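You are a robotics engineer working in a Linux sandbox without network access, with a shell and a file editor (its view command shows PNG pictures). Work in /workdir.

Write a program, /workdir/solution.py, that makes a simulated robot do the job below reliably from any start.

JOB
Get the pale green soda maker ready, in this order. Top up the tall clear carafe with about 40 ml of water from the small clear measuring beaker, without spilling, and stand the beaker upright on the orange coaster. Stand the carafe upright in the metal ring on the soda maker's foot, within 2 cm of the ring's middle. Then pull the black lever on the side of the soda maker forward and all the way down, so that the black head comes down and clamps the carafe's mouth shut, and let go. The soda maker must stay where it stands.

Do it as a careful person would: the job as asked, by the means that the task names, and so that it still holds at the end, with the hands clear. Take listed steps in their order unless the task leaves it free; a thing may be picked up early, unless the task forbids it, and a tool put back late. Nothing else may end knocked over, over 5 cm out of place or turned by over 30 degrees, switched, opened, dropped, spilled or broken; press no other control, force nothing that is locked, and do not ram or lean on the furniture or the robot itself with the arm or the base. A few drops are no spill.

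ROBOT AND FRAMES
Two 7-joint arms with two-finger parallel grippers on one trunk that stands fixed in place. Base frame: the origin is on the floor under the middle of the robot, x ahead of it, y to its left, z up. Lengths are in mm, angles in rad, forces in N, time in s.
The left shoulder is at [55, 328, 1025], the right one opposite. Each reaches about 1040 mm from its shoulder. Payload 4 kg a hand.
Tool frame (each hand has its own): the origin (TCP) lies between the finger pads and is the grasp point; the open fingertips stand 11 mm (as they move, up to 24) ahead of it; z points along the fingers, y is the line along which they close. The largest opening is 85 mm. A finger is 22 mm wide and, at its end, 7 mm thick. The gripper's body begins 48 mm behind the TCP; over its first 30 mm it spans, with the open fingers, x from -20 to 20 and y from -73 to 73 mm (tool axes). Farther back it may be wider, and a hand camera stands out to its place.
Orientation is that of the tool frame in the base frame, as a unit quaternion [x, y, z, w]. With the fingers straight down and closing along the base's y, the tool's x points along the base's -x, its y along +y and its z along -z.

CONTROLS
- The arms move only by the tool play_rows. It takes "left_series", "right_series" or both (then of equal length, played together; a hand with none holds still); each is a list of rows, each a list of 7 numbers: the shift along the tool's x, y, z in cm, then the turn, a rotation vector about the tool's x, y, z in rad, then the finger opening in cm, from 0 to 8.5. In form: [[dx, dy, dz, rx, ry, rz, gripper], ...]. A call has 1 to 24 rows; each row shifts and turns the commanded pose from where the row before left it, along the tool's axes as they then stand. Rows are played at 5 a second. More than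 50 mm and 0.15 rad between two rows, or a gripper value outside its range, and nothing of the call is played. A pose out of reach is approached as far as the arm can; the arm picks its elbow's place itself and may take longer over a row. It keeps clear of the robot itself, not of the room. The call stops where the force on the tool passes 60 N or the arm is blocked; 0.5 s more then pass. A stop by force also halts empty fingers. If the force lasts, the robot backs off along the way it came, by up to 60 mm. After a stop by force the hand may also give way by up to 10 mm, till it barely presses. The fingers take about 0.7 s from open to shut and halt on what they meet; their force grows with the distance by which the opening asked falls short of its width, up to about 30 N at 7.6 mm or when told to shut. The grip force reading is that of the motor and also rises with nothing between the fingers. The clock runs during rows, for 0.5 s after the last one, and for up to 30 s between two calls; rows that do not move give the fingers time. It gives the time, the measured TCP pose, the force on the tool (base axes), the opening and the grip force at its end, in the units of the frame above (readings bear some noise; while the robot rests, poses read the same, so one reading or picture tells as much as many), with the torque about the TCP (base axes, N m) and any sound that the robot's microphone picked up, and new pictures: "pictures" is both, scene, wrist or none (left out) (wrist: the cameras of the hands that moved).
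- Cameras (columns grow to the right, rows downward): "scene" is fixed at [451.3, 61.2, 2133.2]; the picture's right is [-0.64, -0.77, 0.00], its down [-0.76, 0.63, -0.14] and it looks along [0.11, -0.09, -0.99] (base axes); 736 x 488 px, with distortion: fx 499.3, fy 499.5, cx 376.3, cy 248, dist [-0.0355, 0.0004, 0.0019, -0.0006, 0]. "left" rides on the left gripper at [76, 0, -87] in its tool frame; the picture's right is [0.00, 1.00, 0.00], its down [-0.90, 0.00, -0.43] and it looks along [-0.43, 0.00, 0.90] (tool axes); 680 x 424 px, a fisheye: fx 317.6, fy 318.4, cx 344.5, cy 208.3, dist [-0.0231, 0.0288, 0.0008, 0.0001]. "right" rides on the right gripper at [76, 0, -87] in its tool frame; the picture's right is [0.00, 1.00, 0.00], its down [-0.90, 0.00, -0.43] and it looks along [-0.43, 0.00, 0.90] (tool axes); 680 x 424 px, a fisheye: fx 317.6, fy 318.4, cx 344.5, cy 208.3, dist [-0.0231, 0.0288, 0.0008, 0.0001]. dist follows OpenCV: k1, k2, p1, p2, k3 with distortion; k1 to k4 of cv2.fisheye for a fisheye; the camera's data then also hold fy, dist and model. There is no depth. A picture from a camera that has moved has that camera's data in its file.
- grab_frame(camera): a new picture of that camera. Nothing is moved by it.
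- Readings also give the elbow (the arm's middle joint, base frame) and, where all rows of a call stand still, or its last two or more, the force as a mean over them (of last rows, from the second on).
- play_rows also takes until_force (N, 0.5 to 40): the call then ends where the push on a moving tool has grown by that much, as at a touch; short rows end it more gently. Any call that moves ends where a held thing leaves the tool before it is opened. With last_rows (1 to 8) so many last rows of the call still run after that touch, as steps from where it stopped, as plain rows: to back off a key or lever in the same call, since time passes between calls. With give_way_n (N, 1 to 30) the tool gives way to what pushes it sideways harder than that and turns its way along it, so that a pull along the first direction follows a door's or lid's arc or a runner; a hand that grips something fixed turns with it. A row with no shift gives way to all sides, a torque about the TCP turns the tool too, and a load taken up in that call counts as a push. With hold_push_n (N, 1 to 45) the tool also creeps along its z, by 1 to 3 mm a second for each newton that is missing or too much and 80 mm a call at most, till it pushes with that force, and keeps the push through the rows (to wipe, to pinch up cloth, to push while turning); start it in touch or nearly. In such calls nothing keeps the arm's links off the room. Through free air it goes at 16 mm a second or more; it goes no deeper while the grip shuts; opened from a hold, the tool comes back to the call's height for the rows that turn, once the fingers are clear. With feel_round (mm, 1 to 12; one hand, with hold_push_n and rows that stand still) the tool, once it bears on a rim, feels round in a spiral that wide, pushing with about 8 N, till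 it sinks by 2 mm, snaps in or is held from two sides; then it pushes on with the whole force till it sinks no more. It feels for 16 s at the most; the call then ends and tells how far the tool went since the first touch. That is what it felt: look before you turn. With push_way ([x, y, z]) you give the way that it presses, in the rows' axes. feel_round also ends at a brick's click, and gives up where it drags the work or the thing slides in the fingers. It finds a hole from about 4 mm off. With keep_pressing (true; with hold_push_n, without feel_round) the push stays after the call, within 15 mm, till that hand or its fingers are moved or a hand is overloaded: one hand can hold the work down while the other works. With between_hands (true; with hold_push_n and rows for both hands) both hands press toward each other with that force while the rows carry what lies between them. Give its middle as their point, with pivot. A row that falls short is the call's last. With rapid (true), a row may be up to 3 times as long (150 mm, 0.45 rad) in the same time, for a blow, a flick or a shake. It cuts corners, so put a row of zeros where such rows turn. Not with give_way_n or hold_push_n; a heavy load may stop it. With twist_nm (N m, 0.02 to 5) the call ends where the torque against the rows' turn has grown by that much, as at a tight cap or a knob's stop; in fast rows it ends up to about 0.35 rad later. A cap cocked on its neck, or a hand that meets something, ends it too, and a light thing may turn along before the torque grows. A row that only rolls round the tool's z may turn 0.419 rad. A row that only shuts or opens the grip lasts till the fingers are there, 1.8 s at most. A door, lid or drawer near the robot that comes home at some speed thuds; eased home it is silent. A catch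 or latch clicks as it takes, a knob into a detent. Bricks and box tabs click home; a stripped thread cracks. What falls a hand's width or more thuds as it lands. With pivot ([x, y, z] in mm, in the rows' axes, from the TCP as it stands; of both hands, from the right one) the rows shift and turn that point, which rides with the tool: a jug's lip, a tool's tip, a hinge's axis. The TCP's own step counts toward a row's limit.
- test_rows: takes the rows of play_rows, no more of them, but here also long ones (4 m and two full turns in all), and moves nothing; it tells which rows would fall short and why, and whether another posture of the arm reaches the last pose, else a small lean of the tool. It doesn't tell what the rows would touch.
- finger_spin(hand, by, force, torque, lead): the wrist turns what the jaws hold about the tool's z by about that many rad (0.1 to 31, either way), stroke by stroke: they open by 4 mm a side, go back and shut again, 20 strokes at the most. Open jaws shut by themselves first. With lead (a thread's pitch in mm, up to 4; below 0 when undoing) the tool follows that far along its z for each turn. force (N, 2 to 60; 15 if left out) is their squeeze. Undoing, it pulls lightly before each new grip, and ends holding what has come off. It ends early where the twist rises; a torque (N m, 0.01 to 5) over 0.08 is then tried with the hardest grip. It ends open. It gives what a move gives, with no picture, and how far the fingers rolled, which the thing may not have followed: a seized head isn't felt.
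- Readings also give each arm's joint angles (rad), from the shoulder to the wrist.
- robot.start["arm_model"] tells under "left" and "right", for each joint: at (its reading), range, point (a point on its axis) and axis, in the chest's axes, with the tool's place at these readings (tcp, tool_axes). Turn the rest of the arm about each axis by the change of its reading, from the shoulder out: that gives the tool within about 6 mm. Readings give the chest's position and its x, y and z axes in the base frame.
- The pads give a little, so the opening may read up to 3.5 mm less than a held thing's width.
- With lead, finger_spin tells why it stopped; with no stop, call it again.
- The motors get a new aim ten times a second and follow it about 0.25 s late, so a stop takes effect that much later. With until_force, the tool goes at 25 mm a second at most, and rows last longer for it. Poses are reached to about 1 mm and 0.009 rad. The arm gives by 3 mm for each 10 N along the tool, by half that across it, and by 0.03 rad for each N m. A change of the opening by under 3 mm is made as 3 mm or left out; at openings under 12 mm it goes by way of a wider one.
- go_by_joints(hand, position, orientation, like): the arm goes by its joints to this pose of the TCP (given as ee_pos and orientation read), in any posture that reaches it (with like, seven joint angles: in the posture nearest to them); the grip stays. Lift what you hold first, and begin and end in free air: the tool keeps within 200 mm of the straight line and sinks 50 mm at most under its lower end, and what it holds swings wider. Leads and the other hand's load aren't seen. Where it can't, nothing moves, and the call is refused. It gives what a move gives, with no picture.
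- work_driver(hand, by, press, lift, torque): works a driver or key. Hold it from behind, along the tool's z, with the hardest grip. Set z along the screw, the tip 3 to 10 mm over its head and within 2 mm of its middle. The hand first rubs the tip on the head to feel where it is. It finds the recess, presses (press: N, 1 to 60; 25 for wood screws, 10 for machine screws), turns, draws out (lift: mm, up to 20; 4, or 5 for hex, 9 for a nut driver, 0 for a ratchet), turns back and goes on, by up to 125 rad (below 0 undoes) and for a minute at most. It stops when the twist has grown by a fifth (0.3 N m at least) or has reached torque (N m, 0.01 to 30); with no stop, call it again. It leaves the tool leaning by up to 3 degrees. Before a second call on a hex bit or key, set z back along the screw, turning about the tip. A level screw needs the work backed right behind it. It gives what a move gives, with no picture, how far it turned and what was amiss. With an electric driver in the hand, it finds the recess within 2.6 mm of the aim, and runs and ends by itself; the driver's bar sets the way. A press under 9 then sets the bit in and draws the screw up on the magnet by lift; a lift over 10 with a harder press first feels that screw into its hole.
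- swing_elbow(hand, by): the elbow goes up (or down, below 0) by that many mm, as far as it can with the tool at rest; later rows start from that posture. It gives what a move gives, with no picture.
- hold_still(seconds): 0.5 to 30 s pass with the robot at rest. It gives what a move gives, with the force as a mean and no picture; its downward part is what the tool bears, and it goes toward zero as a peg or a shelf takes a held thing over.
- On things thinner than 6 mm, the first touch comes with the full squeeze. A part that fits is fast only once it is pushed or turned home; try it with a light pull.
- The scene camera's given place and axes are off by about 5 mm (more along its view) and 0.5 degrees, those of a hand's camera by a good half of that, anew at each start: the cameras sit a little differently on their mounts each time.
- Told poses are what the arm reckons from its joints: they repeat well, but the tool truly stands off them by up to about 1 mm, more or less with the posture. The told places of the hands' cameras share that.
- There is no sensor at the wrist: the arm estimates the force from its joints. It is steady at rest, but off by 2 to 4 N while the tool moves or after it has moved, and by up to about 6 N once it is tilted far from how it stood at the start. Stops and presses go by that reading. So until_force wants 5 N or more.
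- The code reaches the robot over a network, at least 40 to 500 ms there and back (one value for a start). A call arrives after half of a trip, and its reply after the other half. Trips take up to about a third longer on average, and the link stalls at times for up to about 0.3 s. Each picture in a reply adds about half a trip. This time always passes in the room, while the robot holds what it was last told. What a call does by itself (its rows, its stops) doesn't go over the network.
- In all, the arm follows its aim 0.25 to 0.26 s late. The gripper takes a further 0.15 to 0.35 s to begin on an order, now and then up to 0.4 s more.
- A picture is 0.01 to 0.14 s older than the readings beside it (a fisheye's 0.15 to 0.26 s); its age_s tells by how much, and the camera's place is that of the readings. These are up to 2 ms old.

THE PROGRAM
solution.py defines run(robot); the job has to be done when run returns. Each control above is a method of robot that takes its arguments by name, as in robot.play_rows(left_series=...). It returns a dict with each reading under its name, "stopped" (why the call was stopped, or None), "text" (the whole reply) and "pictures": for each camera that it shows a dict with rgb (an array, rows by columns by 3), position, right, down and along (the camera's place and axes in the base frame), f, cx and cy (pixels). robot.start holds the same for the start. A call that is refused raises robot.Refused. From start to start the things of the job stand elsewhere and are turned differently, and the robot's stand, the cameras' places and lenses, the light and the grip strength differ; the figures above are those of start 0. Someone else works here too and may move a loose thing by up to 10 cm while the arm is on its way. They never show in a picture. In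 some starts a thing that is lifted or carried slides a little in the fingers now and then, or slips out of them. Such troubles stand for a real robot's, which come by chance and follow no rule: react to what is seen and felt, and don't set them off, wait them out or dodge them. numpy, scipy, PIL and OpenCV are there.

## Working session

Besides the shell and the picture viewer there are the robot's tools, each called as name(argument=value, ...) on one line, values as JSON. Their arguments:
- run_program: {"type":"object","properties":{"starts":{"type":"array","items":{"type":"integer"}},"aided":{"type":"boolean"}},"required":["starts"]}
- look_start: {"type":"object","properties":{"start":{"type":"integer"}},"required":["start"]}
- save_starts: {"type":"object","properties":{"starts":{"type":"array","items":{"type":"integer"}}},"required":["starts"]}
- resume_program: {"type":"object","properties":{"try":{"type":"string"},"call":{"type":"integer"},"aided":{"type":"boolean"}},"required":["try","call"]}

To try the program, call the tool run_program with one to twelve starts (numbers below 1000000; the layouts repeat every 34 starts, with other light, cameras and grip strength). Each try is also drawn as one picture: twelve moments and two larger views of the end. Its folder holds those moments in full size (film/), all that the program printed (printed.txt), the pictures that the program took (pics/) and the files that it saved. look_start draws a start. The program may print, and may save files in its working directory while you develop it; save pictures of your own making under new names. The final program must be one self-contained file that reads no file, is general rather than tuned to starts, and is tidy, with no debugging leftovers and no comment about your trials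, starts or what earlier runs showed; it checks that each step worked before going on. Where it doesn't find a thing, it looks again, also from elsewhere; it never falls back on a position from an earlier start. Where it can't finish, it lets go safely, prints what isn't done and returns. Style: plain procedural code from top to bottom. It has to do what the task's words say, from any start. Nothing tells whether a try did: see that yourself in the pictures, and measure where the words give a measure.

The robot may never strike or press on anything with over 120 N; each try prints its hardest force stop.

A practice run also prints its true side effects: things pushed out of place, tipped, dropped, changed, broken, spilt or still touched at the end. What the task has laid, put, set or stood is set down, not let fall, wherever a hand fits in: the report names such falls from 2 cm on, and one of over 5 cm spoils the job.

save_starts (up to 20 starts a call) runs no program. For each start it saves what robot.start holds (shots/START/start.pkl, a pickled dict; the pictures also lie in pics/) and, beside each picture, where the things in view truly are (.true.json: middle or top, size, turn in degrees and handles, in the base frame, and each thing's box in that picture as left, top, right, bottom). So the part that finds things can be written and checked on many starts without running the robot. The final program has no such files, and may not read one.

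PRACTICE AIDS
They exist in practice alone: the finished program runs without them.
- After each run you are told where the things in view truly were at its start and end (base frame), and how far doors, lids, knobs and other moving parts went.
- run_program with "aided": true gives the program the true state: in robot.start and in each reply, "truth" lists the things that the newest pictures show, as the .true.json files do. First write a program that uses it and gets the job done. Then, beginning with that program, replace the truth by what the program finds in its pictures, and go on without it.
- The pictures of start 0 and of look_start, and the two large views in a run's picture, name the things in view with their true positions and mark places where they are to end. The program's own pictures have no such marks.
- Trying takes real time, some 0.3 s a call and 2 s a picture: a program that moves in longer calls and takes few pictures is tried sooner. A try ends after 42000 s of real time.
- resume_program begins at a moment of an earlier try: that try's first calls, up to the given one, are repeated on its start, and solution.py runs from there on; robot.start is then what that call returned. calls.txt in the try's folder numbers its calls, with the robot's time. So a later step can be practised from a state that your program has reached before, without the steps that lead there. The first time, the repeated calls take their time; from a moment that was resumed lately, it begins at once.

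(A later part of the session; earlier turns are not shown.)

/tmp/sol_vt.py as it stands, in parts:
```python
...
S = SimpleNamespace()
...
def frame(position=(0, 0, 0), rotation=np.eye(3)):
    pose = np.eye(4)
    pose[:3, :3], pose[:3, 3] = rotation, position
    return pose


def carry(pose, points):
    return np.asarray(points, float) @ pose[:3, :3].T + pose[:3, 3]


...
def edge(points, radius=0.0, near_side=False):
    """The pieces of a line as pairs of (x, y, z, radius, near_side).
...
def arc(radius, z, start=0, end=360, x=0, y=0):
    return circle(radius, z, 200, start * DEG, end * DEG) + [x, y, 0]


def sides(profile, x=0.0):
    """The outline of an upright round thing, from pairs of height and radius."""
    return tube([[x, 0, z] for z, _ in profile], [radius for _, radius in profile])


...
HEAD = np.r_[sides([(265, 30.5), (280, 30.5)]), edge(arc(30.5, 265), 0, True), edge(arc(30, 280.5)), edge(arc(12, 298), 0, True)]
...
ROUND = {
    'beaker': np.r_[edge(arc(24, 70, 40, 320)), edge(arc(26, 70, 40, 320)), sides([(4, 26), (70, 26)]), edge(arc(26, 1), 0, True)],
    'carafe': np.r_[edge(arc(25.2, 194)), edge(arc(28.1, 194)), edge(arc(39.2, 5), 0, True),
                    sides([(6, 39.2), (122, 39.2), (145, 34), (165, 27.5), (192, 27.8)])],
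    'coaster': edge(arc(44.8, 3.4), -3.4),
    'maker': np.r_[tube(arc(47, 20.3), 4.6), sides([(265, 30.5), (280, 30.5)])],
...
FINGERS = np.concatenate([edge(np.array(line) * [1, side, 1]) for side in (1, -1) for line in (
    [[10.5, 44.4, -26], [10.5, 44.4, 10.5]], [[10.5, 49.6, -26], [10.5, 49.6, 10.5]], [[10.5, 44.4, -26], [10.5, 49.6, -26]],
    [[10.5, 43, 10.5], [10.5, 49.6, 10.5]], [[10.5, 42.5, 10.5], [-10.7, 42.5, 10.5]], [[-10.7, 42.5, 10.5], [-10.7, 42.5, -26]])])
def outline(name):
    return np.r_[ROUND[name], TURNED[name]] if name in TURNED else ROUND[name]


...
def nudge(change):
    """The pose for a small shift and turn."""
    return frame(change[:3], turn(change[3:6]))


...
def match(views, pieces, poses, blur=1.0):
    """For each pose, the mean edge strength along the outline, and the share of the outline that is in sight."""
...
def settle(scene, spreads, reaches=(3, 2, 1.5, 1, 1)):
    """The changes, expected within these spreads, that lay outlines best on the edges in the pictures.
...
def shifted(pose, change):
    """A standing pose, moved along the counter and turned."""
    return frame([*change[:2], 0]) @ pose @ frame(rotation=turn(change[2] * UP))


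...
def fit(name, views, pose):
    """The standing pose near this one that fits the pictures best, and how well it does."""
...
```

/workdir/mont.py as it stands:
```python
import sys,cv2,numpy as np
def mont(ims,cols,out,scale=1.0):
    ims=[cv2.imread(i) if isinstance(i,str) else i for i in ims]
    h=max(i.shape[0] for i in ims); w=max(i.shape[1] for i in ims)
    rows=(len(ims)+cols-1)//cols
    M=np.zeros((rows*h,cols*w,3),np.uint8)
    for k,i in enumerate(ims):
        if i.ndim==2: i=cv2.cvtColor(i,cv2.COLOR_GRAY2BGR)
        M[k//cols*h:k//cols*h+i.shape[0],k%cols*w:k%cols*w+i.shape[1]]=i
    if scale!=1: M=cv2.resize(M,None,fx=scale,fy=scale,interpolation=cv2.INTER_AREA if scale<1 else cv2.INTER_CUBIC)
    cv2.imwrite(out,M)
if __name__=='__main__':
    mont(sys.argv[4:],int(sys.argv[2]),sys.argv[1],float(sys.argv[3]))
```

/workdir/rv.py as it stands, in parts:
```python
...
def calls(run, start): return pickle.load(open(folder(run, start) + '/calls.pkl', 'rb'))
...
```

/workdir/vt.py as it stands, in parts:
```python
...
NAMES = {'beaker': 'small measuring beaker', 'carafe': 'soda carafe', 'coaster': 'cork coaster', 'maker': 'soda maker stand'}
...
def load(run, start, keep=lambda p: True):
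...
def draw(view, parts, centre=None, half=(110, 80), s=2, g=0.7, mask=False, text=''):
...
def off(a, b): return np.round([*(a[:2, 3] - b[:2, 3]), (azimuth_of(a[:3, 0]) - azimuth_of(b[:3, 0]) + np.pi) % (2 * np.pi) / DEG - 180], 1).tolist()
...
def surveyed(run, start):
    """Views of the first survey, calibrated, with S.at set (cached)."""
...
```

```bash
cd /workdir && grep -n -B22 'coaster is not seen' runs/016_start16/log.txt | grep -v 'check maker\|check carafe' | sed -E 's/ q\[[^]]*\]//' | cut -c1-150; grep -E '## (held|LEVEL|POUR|TROUBLE)|let_go>set_fingers' runs/016_start16/log.txt | sed -E 's/ q\[[^]]*\]//' | cut -c1-140
```

```text
294-246 t552.2 beaker_to_coaster>take_beaker>take>slide>play  l [552.8, 149.4, 1023.9] F[2.4, 2.6, -1.1] gap 70.0
295-247 t555.8 beaker_to_coaster>take_beaker>take>slide>play  l [590.8, 148.8, 958.9] F[1.2, 0.6, 1.3] gap 70.0
296-248 t557.8 beaker_to_coaster>take_beaker>take>set_fingers>play  l [590.4, 149.2, 958.8] F[3.1, 1.2, 1.5] gap 49.7
297-249 t559.2 beaker_to_coaster>take_beaker>take>slide>play  l [590.0, 148.7, 983.2] F[2.5, 1.1, -1.3] gap 49.7
298-251 t-1.0 beaker_to_coaster>take_beaker>take>look left
299-   ## held beaker [595, 149, 935] score 0.62 err [1.2, 0.2, 4.1] yaw 0 slip [1.8, -0.3, 1.0] [-0.3, 3.6, 0.0] 
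300-252 t566.5 beaker_to_coaster>travel>hop  l [634.0, 166.5, 1093.1] F[3.5, 1.9, -1.8] gap 49.7
301-253 t569.6 beaker_to_coaster>travel>hop  l [682.9, 158.9, 1124.0] F[2.3, 1.0, -1.4] gap 49.7
302-254 t571.2 beaker_to_coaster>travel>hop  l [770.7, 118.1, 1038.7] F[1.4, 1.5, -1.4] gap 49.7
303-256 t-1.0 beaker_to_coaster>stand_on>check_things>look left
304-257 t-1.0 beaker_to_coaster>stand_on>check_things>look right
306-   ## check coaster* [830, 111, 910] score 0.60 err [2.3, -1.5, 0.0] yaw 0  
307-   ## search coaster* [831, 110, 910] score 0.60 err [2.5, -1.5, 0.0] yaw 0  0.60 0.25 0.22 0.21
309-   ## held beaker [776, 118, 990] score 0.61 err [2.4, -0.2, 2.9] yaw -1 slip [-1.3, 0.3, 0.3] [0.2, 4.6, 0.8] 
310-258 t576.3 beaker_to_coaster>stand_on>slide>play  l [829.4, 111.0, 990.4] F[2.0, 0.8, -1.3] gap 49.7
311-260 t-1.0 beaker_to_coaster>stand_on>check_things>look left
312-261 t-1.0 beaker_to_coaster>stand_on>check_things>look right
314-   ## check coaster* [825, 114, 910] score 0.39 err [-2.8, 1.5, 0.0] yaw 0  
315-   ## search coaster* [825, 116, 910] score 0.45 err [-3.5, 4.0, 0.0] yaw 0  0.45 0.27 0.26 0.26
316:   ## TROUBLE the coaster is not seen as it stood
   ## held beaker [621, 166, 934] score 0.54 err [2.2, -2.8, -1.3] yaw -2 slip [-1.3, -0.7, 2.0] [-0.1, -0.6, -0.4] 
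   ## held beaker [468, 207, 1186] score 0.52 err [0.9, -1.9, 0.3] yaw 2 slip [3.8, -1.4, -0.9] [-0.4, -0.2, 0.1] 
   ## LEVEL 42.0(0.56) 10.0(0.02) 61.9(-0.13)
   ## held beaker [687, 49, 1139] score 0.58  slip [-1.2, 0.6, -0.3] [0.5, 0.0, 0.2] 
   ## POUR 20.4 67.6
   ## held beaker [468, 207, 1181] score 0.49 err [0.5, -2.7, 0.7] yaw 5 slip [2.2, -0.5, 4.3] [0.0, 1.1, -1.2] 
   ## LEVEL 21.8(0.50) 10.8(-0.00) 28.5(-0.13)
   ## held beaker [592, 188, 1005] score 0.51 err [-0.5, -2.9, 0.1] yaw 4 slip [-2.6, 0.2, -0.5] [-0.1, -0.7, 1.0] 
104 t275.6 beaker_to_coaster>take_beaker>put_aside>let_go>set_fingers>play  l [592.1, 190.3, 963.5] F[-0.2, -0.4, -1.4] gap 70.0
   ## held carafe [624, 78, 933] score 0.65 err [-1.6, -1.1, -1.0] yaw 0 slip [-0.6, 0.5, 1.0] [-0.0, -0.1, -0.2] 
   ## held carafe [592, 64, 968] score 0.62 err [-0.4, -2.3, -0.9] yaw 0 slip [-0.4, 0.1, 0.1] [-0.0, 0.3, -0.2] 
131 t328.3 beaker_to_coaster>take_beaker>put_aside>let_go>set_fingers>play  l [628.9, 50.7, 1087.0] F[3.1, 1.7, -0.5] gap 85.1
   ## held beaker [590, 189, 934] score 0.64 err [0.4, -4.0, -1.1] yaw -0 slip [-2.0, -0.6, 1.4] [-0.1, -0.7, 0.1] 
   ## held beaker [590, 170, 1005] score 0.56 err [1.0, -3.7, -0.8] yaw -1 slip [-0.2, 0.3, -0.1] [0.0, 0.1, 0.2] 
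158 t370.1 beaker_to_coaster>take_beaker>put_aside>let_go>set_fingers>play  l [589.5, 172.2, 958.9] F[0.3, 0.4, -0.9] gap 70.0
   ## held beaker [589, 173, 934] score 0.61 err [-1.6, -0.5, 0.4] yaw -0 slip [0.4, 0.2, -0.2] [0.1, 0.3, -0.2] 
   ## TROUBLE the beaker slipped out of the fingers
   ## held beaker [567, 180, 935] score 0.49 err [-1.6, -2.0, 0.3] yaw -0 slip [-0.0, -1.9, 0.2] [0.2, 0.0, 0.4] 
   ## held beaker [582, 150, 1003] score 0.50 err [-0.2, -0.7, 0.0] yaw -1 slip [0.0, 1.4, 1.2] [-0.6, 0.9, -0.4] 
232 t533.4 beaker_to_coaster>take_beaker>put_aside>let_go>set_fingers>play  l [589.4, 149.6, 960.2] F[0.0, 1.2, -0.1] gap 70.0
   ## held beaker [595, 149, 935] score 0.62 err [1.2, 0.2, 4.1] yaw 0 slip [1.8, -0.3, 1.0] [-0.3, 3.6, 0.0] 
   ## held beaker [776, 118, 990] score 0.61 err [2.4, -0.2, 2.9] yaw -1 slip [-1.3, 0.3, 0.3] [0.2, 4.6, 0.8] 
   ## TROUBLE the coaster is not seen as it stood
   ## held beaker [780, 117, 990] score 0.51  slip [-5.2, 0.1, -1.8] [0.0, 15.9, -0.1] 
   ## held beaker [826, 111, 942] score 0.58 err [1.6, -0.3, 1.3] yaw -0 slip [0.3, 0.5, -0.0] [0.1, 0.3, 0.1] 
296 t644.0 beaker_to_coaster>stand_on>let_go>set_fingers>play  l [830.1, 111.1, 967.9] F[1.0, 0.5, -0.5] gap 70.0
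   ## held carafe [629, 51, 934] score 0.71 err [-1.4, -2.5, -0.1] yaw 0 slip [-0.2, 0.4, 0.6] [-0.1, 0.2, -0.8] 
   ## held carafe [702, 13, 955] score 0.70 err [0.6, 1.2, -1.2] yaw 0 slip [-3.1, -0.6, 0.4] [0.0, -0.2, 0.7] 
   ## held carafe [804, -61, 953] score 0.53 err [0.4, 0.3, 0.2] yaw 0 slip [1.5, -0.2, -0.5] [0.0, 0.2, -0.0] 
```

```bash
cd /workdir && export OMP_NUM_THREADS=1 OPENBLAS_NUM_THREADS=1 && cat > t_x.py <<'EOF'
import rv, numpy as np, glob
for d in sorted(glob.glob('runs/01[2-6]_*/calls.pkl')):
    run,start=int(d[5:8]),int(d.split('start')[1].split('/')[0]); C=rv.calls(run,start); last=None; out=[]
    for c in C:
        if 'survey' in c['stack'] or 'maker' not in c['at']: continue
        p=c['at']['maker']; e=p[:2,3]-(np.round((p[:2,3]-[5,40])/50)*50+[5,40]); e=np.r_[e,np.arctan2(p[1,0],p[0,0])*57.3].round(1)
        if last is None or np.abs(e-last).max()>0: out.append('%s%s'%(c['stack'][0][:2],e.tolist()))
        last=e
    print(run,start,' '.join(out[:7]))
EOF
python t_x.py
```

```text
12 0 to[-2.5, 1.1, -0.0] be[-4.2, 0.6, 0.2] ca[-1.8, 0.7, 0.4] ca[-2.7, 0.5, 0.2] ca[-2.1, 0.7, 0.3] pu[-1.3, -0.5, 0.0]
12 12 to[-0.5, 0.1, 0.1] to[-0.6, 0.6, 0.1] to[-0.4, -0.4, 0.1] to[-0.3, 0.2, 0.2] to[-0.5, 0.2, 0.1] to[-0.0, -0.5, 0.2] to[-0.4, 0.5, 0.1]
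13 0 to[-2.4, 1.0, -0.0] ba[-2.0, 0.9, 0.2] ba[-1.8, 0.6, 0.3] ba[-1.9, 0.7, 0.2] ba[-2.3, 1.0, 0.2] ba[-1.7, 0.6, 0.3] ba[-2.1, 0.8, 0.2]
13 1 to[0.5, 0.3, -0.0] ca[0.2, -0.1, -0.0] ca[0.4, 0.0, 0.0] ca[0.2, -0.2, 0.1] ca[0.4, 0.1, 0.1] ca[0.6, 0.1, 0.1] ca[0.1, -0.0, 0.0]
13 12 to[-0.6, 0.2, 0.1] ca[0.2, 0.9, 0.3] ca[0.3, -0.9, 0.3] ca[-0.1, 0.2, 0.4] ca[0.4, 0.3, 0.3] ca[0.4, -0.8, 0.4] ca[-0.1, 0.9, 0.2]
13 18 to[0.1, 0.7, 0.1] ba[-0.1, 0.6, 0.2] ba[-0.2, 0.6, 0.1] ba[0.1, 0.6, 0.2] ba[-0.0, 0.5, 0.2] pu[0.1, 0.6, 0.2]
13 6 to[-0.8, -0.5, 0.1] ba[-1.1, -0.3, 0.1] ba[0.1, -1.1, 0.1] ba[-0.5, -0.4, 0.0] ba[-0.6, -0.4, 0.0] ba[0.2, -0.7, 0.1] ba[-0.9, -0.1, 0.1]
13 9 to[1.1, -0.0, -0.3] ba[0.6, -0.4, -0.3] ba[0.7, 0.2, -0.1] ba[0.5, -0.2, -0.1] ba[0.6, -0.4, -0.1] ba[0.7, 0.4, -0.0] ba[0.7, -0.5, -0.2]
14 0 to[-2.1, 1.4, 0.0] to[-1.8, 1.2, 0.4] to[-1.6, 0.8, 0.4] to[-1.7, 1.2, 0.3] to[-2.0, 1.2, 0.4] to[-1.5, 0.8, 0.4] to[-1.7, 1.1, 0.4]
14 18 to[-0.2, 0.5, 0.2] to[-0.6, 0.4, 0.2] to[-0.6, 0.1, 0.1] to[-0.2, 0.2, 0.3] to[-0.4, 0.0, 0.3] to[-0.6, -0.0, 0.2] to[-0.5, 0.3, 0.2]
14 23 to[-1.3, 1.1, 0.1] to[-2.0, 0.9, 0.1] to[-0.6, 0.9, 0.2] ba[-1.3, 1.1, 0.1] to[-1.1, 1.1, 0.1] ba[-0.6, 1.1, 0.1] ba[-1.5, 1.2, 0.1]
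14 4 to[-0.1, 0.1, -0.0] to[-0.2, -0.2, -0.2] to[0.0, -0.2, 0.1] to[-0.5, -0.2, -0.0] to[-0.2, -0.1, 0.1] to[-0.3, -0.1, 0.1] to[-0.2, -0.2, 0.0]
15 4 to[0.0, 0.4, 0.0] ca[0.3, 0.3, -0.0] ba[-0.6, -0.0, 1.6] ca[-0.3, -0.1, -0.1] ca[-0.3, 0.4, -0.0] ca[-0.7, 0.2, 1.2] cl[-0.4, 0.5, -0.2]
16 12 to[1.1, 0.7, 0.1] ca[0.2, 1.1, -0.0] ca[-0.6, 0.9, -0.3] cl[-1.4, 0.7, -0.1]
16 16 to[-1.9, -0.7, 0.1] be[-1.8, -0.4, -0.2] be[-1.7, -0.7, 0.2] ca[-1.0, -0.7, 0.1] ca[-0.9, -0.0, -0.4]
16 23 to[-1.2, 1.0, 0.1] be[-2.8, 0.7, 0.1] ba[-1.0, 0.9, 0.0] ba[-1.3, 1.0, 0.1] ba[-1.5, 1.0, 0.1] ba[-1.0, 1.2, 0.1]
16 30 to[-2.7, 0.4, -0.0] ca[-1.8, 0.1, -0.0] ca[-1.2, 0.3, -0.5] ba[-2.1, 1.0, -0.8] cl[-2.5, 0.3, -0.2] cl[-1.9, 0.5, -0.5]
16 7 to[0.8, 0.8, -0.0] to[0.6, 0.7, -0.0] to[0.7, 0.8, -0.0] to[0.6, 0.8, 0.0] to[0.5, 0.7, -0.0] to[0.8, 0.8, -0.0] to[0.5, 0.7, -0.0]
16 9 to[0.6, 0.2, -0.4] ca[-1.1, 0.4, -1.5] ca[-2.3, 0.1, -1.4] cl[0.2, -0.5, -1.3]
```

```bash
cd /workdir && export OMP_NUM_THREADS=1 OPENBLAS_NUM_THREADS=1 && cat > t_x.py <<'EOF'
from vt import *
ims=[]
for st in (9,12):
    surveyed(16,st); M=dict(S.mount); V=load(16,st,lambda p:'carafe_to_ring' in p['stack'] and 'let_go' in p['stack']); print(st,np.round(M['left'],3),np.round(M['right'],3))
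    for v in V: v.pose=v.told@nudge(M[v.camera])
    T=V[-1].truth; f,sc=fit('carafe',V,T['carafe']); print(off(f,T['carafe']),sc,[off(fit('carafe',[v],T['carafe'])[0],T['carafe']) for v in V], off(fit('maker',V,T['maker'])[0],T['maker']))
    for v in V:
        ims.append(draw(v,[(outline('carafe'),T['carafe']),(outline('maker'),T['maker'])],carry(T['carafe'],[0,0,150 if v.camera=='left' else 110]),(110,150),2,mask=True))
mont(ims,4,'v/a.png')
EOF
python t_x.py
```

```text
9 [-1.975e+00 -3.880e+00  3.326e+00  2.000e-03 -6.000e-03  3.000e-03] [ 3.159e+00 -1.000e-03 -1.133e+00  2.000e-03  4.000e-03  6.000e-03]
[-0.8, -2.8, 0.0] 0.568404807994846 [[-0.3, -3.5, -0.0], [0.9, 1.5, 0.0]] [-3.3, -1.6, -0.1]
12 [-2.620e-01  1.406e+00 -2.980e+00 -1.000e-03 -1.000e-03 -2.000e-03] [-2.435e+00 -8.890e-01  1.858e+00 -1.000e-03  1.000e-03 -1.000e-02]
[-0.3, 0.6, 0.0] 0.6163812319091173 [[-0.2, 0.3, 0.0], [2.5, 2.3, 0.0]] [-0.5, 0.8, -0.1]
```

View /workdir/v/a.png

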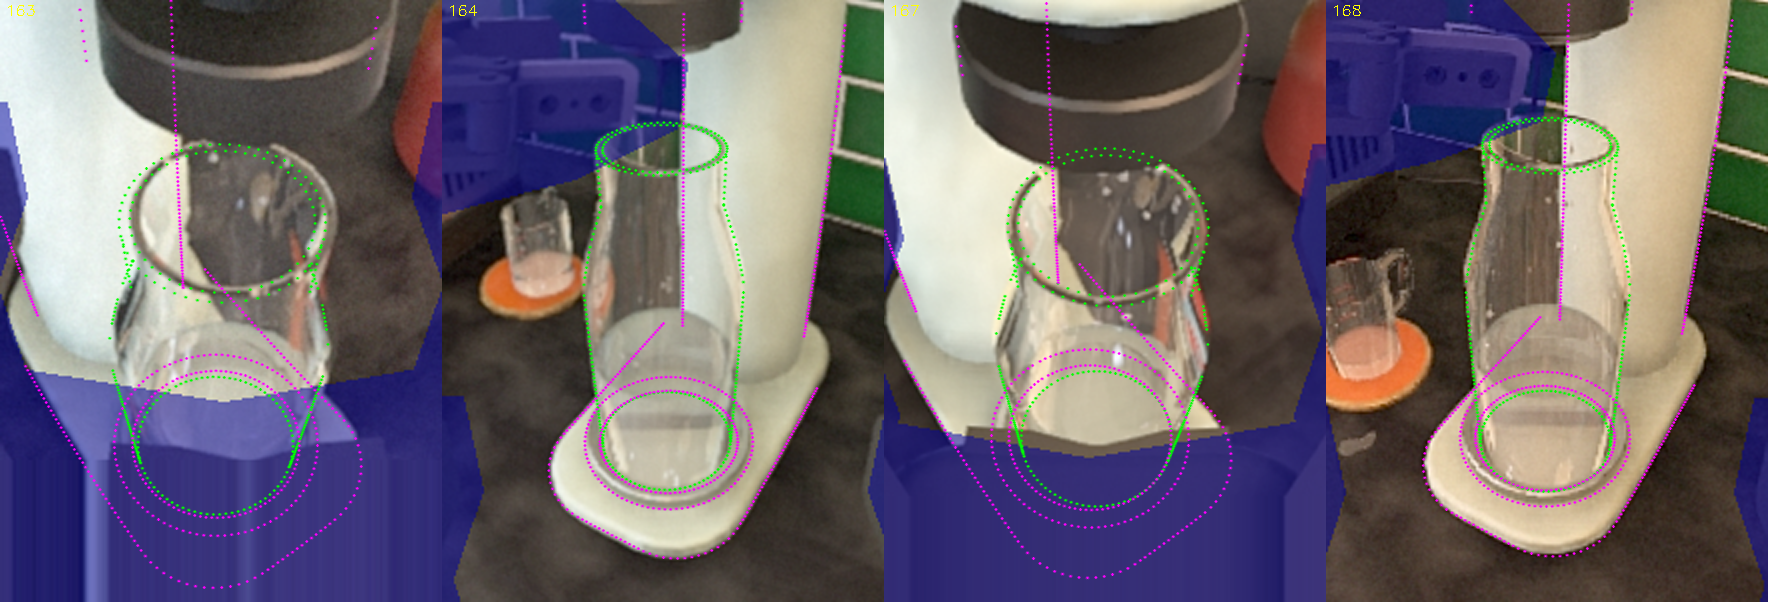

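```bash
cd /workdir && export OMP_NUM_THREADS=1 OPENBLAS_NUM_THREADS=1 && cat > t_x.py <<'EOF'
from vt import *
ims=[]
for run,st in ((16,9),(16,30),(16,16),(16,12),(16,23),(16,7),(14,0),(15,4)):
    H=[v for v in surveyed(run,st) if v.camera!='scene']; M=dict(S.mount); T=H[-1].truth
    def scene(c):
        for v in H: v.pose=v.told@nudge(M[v.camera]+(c[:6] if v.camera=='left' else c[6:]))
        return [(v,outline(n),T[n]) for v in H for n in NAMES]
    c=settle(scene,[4,4,4,.01,.01,.01]*2,(4,3,2,1.5,1,1,1))
    f=lambda m:np.r_[m[:3],m[3:]*1000].round(1).tolist()
    print(run,st,'L',f(M['left']),'true-est',f(c[:6]),' R',f(M['right']),f(c[6:]))
    if st in(9,12):
        for v in H: v.pose=v.told@nudge(M[v.camera])
        v=H[1]
        for side in(1,-1): ims.append(draw(v,[(FINGERS,v.tool)],carry(v.tool,[0,45*side,-5]),(60,70),4))
mont(ims,4,'v/a.png')
EOF
python t_x.py
```

```text
16 9 L [-2.0, -3.9, 3.3, 1.7, -6.4, 2.9] true-est [-0.9, 4.4, 0.7, 6.6, 4.2, -5.9]  R [3.2, -0.0, -1.1, 1.6, 3.7, 6.5] [0.6, 0.2, -1.0, -1.7, -1.7, -2.1]
16 30 L [2.2, -5.9, -1.6, -1.0, -1.0, 2.6] true-est [0.4, 1.0, 0.4, 4.1, -1.4, -3.0]  R [1.0, -0.5, 5.0, -3.3, 8.7, -1.3] [-0.4, -0.5, -0.5, 0.9, 3.2, -1.0]
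16 16 L [-2.6, 0.8, 1.4, -3.3, 6.0, 4.1] true-est [-0.7, 1.0, -0.4, 2.3, 0.1, -2.1]  R [2.2, -1.8, -0.4, -3.9, 7.2, 0.1] [-0.8, 1.3, -0.5, 3.8, 1.8, -1.6]
16 12 L [-0.3, 1.4, -3.0, -0.8, -0.8, -1.8] true-est [-0.4, -0.6, 0.3, -1.3, 2.2, 0.9]  R [-2.4, -0.9, 1.9, -1.1, 1.5, -9.8] [1.0, 1.7, 0.5, 2.0, -1.7, -0.1]
16 23 L [2.3, -0.4, -0.5, -6.4, -1.2, -2.1] true-est [-0.4, 1.9, 0.0, 4.6, 2.2, -2.0]  R [-1.3, 2.4, -0.3, -4.1, 8.2, -1.2] [1.6, 0.8, -0.9, 0.9, -1.0, -0.9]
16 7 L [-2.6, -0.2, 3.2, -0.9, 1.3, -2.9] true-est [0.2, 2.2, 1.7, 4.1, 3.1, -4.0]  R [0.4, 2.9, -2.9, 0.8, 9.4, -1.9] [1.1, 0.5, -0.2, -1.1, -1.0, -2.3]
14 0 L [-1.5, -0.5, -0.9, -6.8, -1.7, -3.5] true-est [0.5, 0.5, -1.2, 3.2, -1.6, -1.0]  R [1.3, 1.8, -2.3, -4.8, 2.3, -9.2] [0.2, -0.4, -1.0, 0.6, 3.0, -0.0]
15 4 L [1.8, 1.0, 2.7, -0.9, 4.7, 0.2] true-est [-0.4, 0.8, -0.9, 1.2, 2.4, -1.4]  R [1.9, -1.2, 1.4, -4.9, 2.7, 1.0] [0.9, 0.5, 0.3, 0.0, -1.1, -0.2]
```

View /workdir/v/a.png

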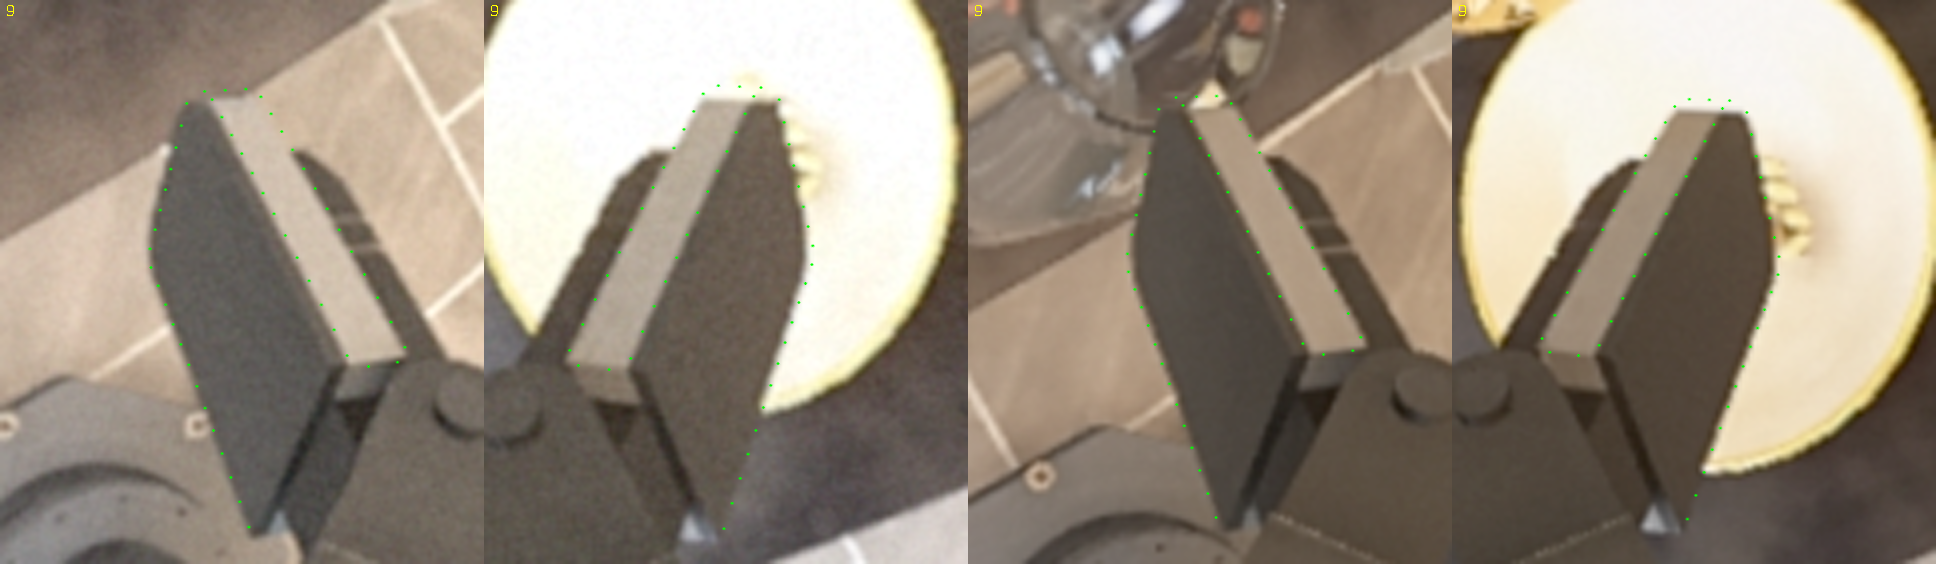

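```bash
cd /workdir && export OMP_NUM_THREADS=1 OPENBLAS_NUM_THREADS=1 && cat > t_x.py <<'EOF'
from vt import *
ims=[]
for run,st in ((16,7),(16,23)):
    V=surveyed(run,st); S.at['carafe']=V[-1].truth['carafe']
    for v in [v for v in V if v.camera=='left']+[v for v in V if v.camera=='right'][1:2]:
        ims.append(draw(v,[],carry(S.at['beaker'],[0,0,30]),(60,50),3,g=1))
mont(ims,5,'v/a.png')
EOF
python t_x.py
```

```text
(no output)
```

View /workdir/v/a.png

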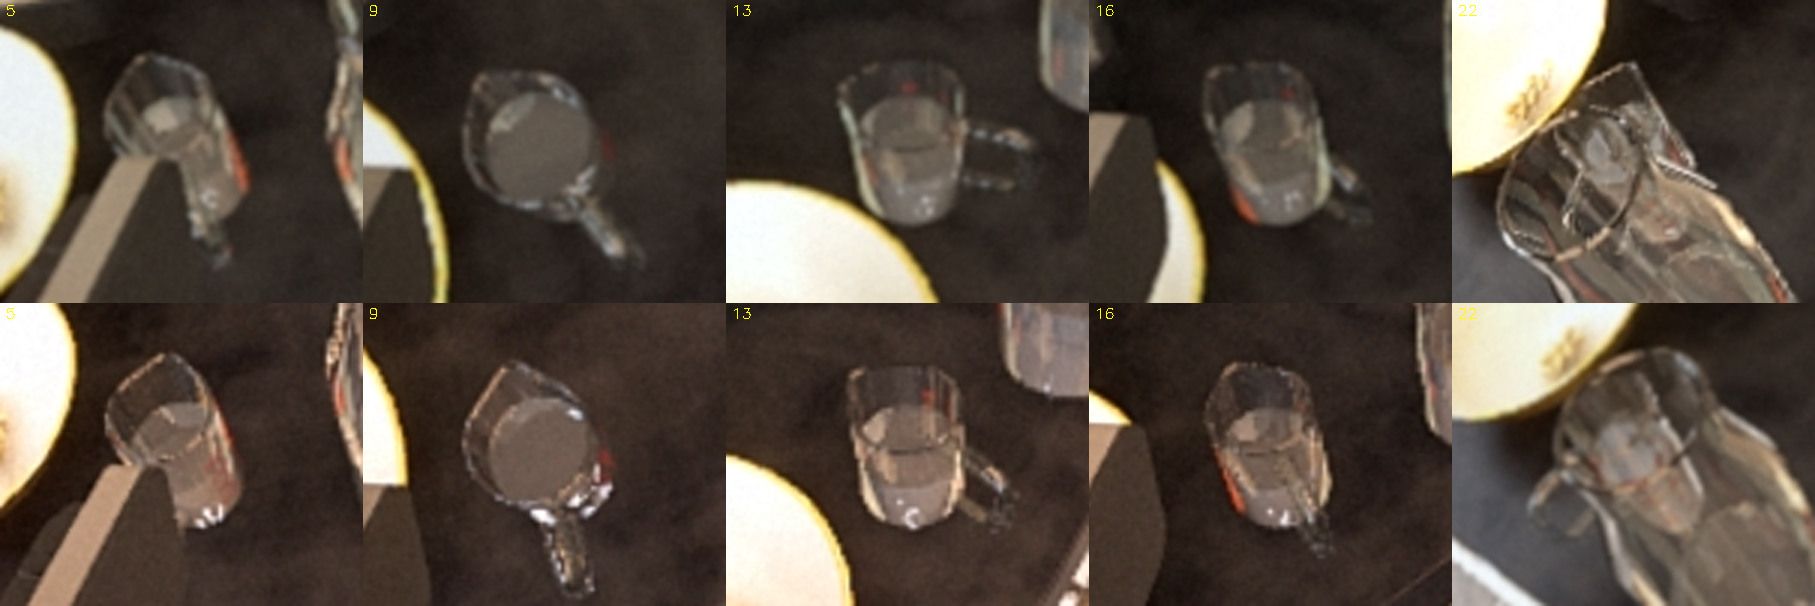

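```bash
cd /workdir && export OMP_NUM_THREADS=1 OPENBLAS_NUM_THREADS=1 && cat > t_x.py <<'EOF'
from vt import *
ims=[]
MOUTH=ROUND['carafe'][ROUND['carafe'][:,0,2]>160]
for run,st in ((16,9),(16,12),(16,30),(15,4)):
    surveyed(run,st); M=dict(S.mount); A=dict(S.at); VV=load(run,st,lambda p:'carafe_to_ring' in p['stack'] and ('let_go' in p['stack'] or 'centre_carafe' in p['stack']))
    for v in VV: v.pose=v.told@nudge(M[v.camera])
    for V in (VV[:2],VV[2:]):
        if not V: continue
        T=V[-1].truth; c0=fit('carafe',V,T['carafe'])[0]; out=[]
        for W in (V,V[:1]):
            f=lambda pieces,pose: shifted(pose,settle(lambda c:[(v,pieces,shifted(pose,c)) for v in W],[3,3,.001]))
            h,m=f(HEAD,A['maker']),f(MOUTH,c0); out.append((off(h,T['maker'])[:2],off(m,T['carafe'])[:2],off(c0,T['carafe'])[:2]))
        print(run,st,'true miss',off(T['carafe'],T['maker'])[:2],'head/mouth/carafe err both',out[0],'left',out[1][:2])
        if len(ims)<4: ims+= [draw(v,[(MOUTH,m),(HEAD,h)],carry(T['carafe'],[0,0,225]),(90,100) if v.camera=='left' else (60,66),2 if v.camera=='left' else 3,mask=True) for v in V]
mont(ims,4,'v/a.png')
EOF
python t_x.py
```

```text
16 9 true miss [-1.0, 1.0] head/mouth/carafe err both ([-2.7, -2.2], [-0.4, -3.4], [-0.8, -2.8]) left ([-2.6, -2.3], [-0.4, -3.5])
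16 9 true miss [0.0, 3.0] head/mouth/carafe err both ([-2.9, -2.4], [-0.2, -3.7], [-0.6, -2.9]) left ([-2.9, -2.4], [-0.1, -3.8])
16 12 true miss [-3.0, -2.0] head/mouth/carafe err both ([-1.4, 1.5], [-0.2, 0.5], [-0.3, 0.6]) left ([-1.4, 1.6], [-0.2, 0.4])
16 12 true miss [1.0, 0.0] head/mouth/carafe err both ([-1.5, 1.5], [-0.5, 0.8], [-0.5, 0.8]) left ([-1.5, 1.6], [-0.4, 0.6])
16 30 true miss [-1.0, -1.0] head/mouth/carafe err both ([-1.3, 0.8], [-0.7, 0.4], [-0.8, 0.6]) left ([-1.3, 0.8], [-0.6, 0.3])
15 4 true miss [-4.0, -1.0] head/mouth/carafe err both ([-2.1, 0.4], [-0.4, 0.2], [-0.4, 0.3]) left ([-2.1, 0.4], [-0.4, 0.2])
```

```bash
cd /workdir && export OMP_NUM_THREADS=1 OPENBLAS_NUM_THREADS=1 && cat > t_x.py <<'EOF'
from vt import *
ims=[]; D=[]
MOUTH=ROUND['carafe'][ROUND['carafe'][:,0,2]>160]
for run,st in ((16,12),(16,30),(15,4),(16,9)):
    surveyed(run,st); M=dict(S.mount); V=load(run,st,lambda p:'carafe_to_ring' in p['stack'] and 'let_go' in p['stack'])
    for v in V: v.pose=v.told@nudge(M[v.camera])
    T=V[-1].truth; m=shifted(T['carafe'],settle(lambda c:[(v,MOUTH,shifted(T['carafe'],c)) for v in V],[3,3,.001]))
    pose=frame(m[:3,3]-T['carafe'][:3,3])@T['maker']; v=V[0]
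    rs=np.arange(28,34,.1); s=[match([v],sides([(262,r),(278,r)]),pose,0.5)[0] for r in rs]; print(run,st,'side r',rs[np.argmax(s)].round(1),np.max(s).round(2),end=' ')
    zs=np.arange(250,290,.2); s=np.array([match([v],edge(arc(31,z),0,True),pose,0.5)[0] for z in zs]); pk=np.flatnonzero((s==ndimage.maximum_filter(s,7))&(s>0.2)); print([(zs[k].round(1).item(),s[k].round(2).item()) for k in pk])
    ims.append(draw(v,[(HEAD,pose)],carry(pose,[0,0,272]),(90,70),3 ,g=0.5))
mont(ims,4,'v/a.png')
EOF
python t_x.py
```

```text
16 12 side r 30.8 1.92 [(262.6, 1.39), (270.0, 0.26), (277.8, 1.46), (280.4, 1.47)]
16 30 side r 30.8 2.1 [(263.8, 1.32), (273.2, 0.24), (275.6, 0.22), (279.0, 1.32), (281.4, 1.52)]
15 4 side r 30.4 1.18 [(260.2, 0.26), (263.0, 1.37), (278.0, 1.3), (280.6, 1.42)]
16 9 side r 30.6 1.15 [(264.2, 0.9), (279.2, 1.11), (281.8, 1.46)]
```

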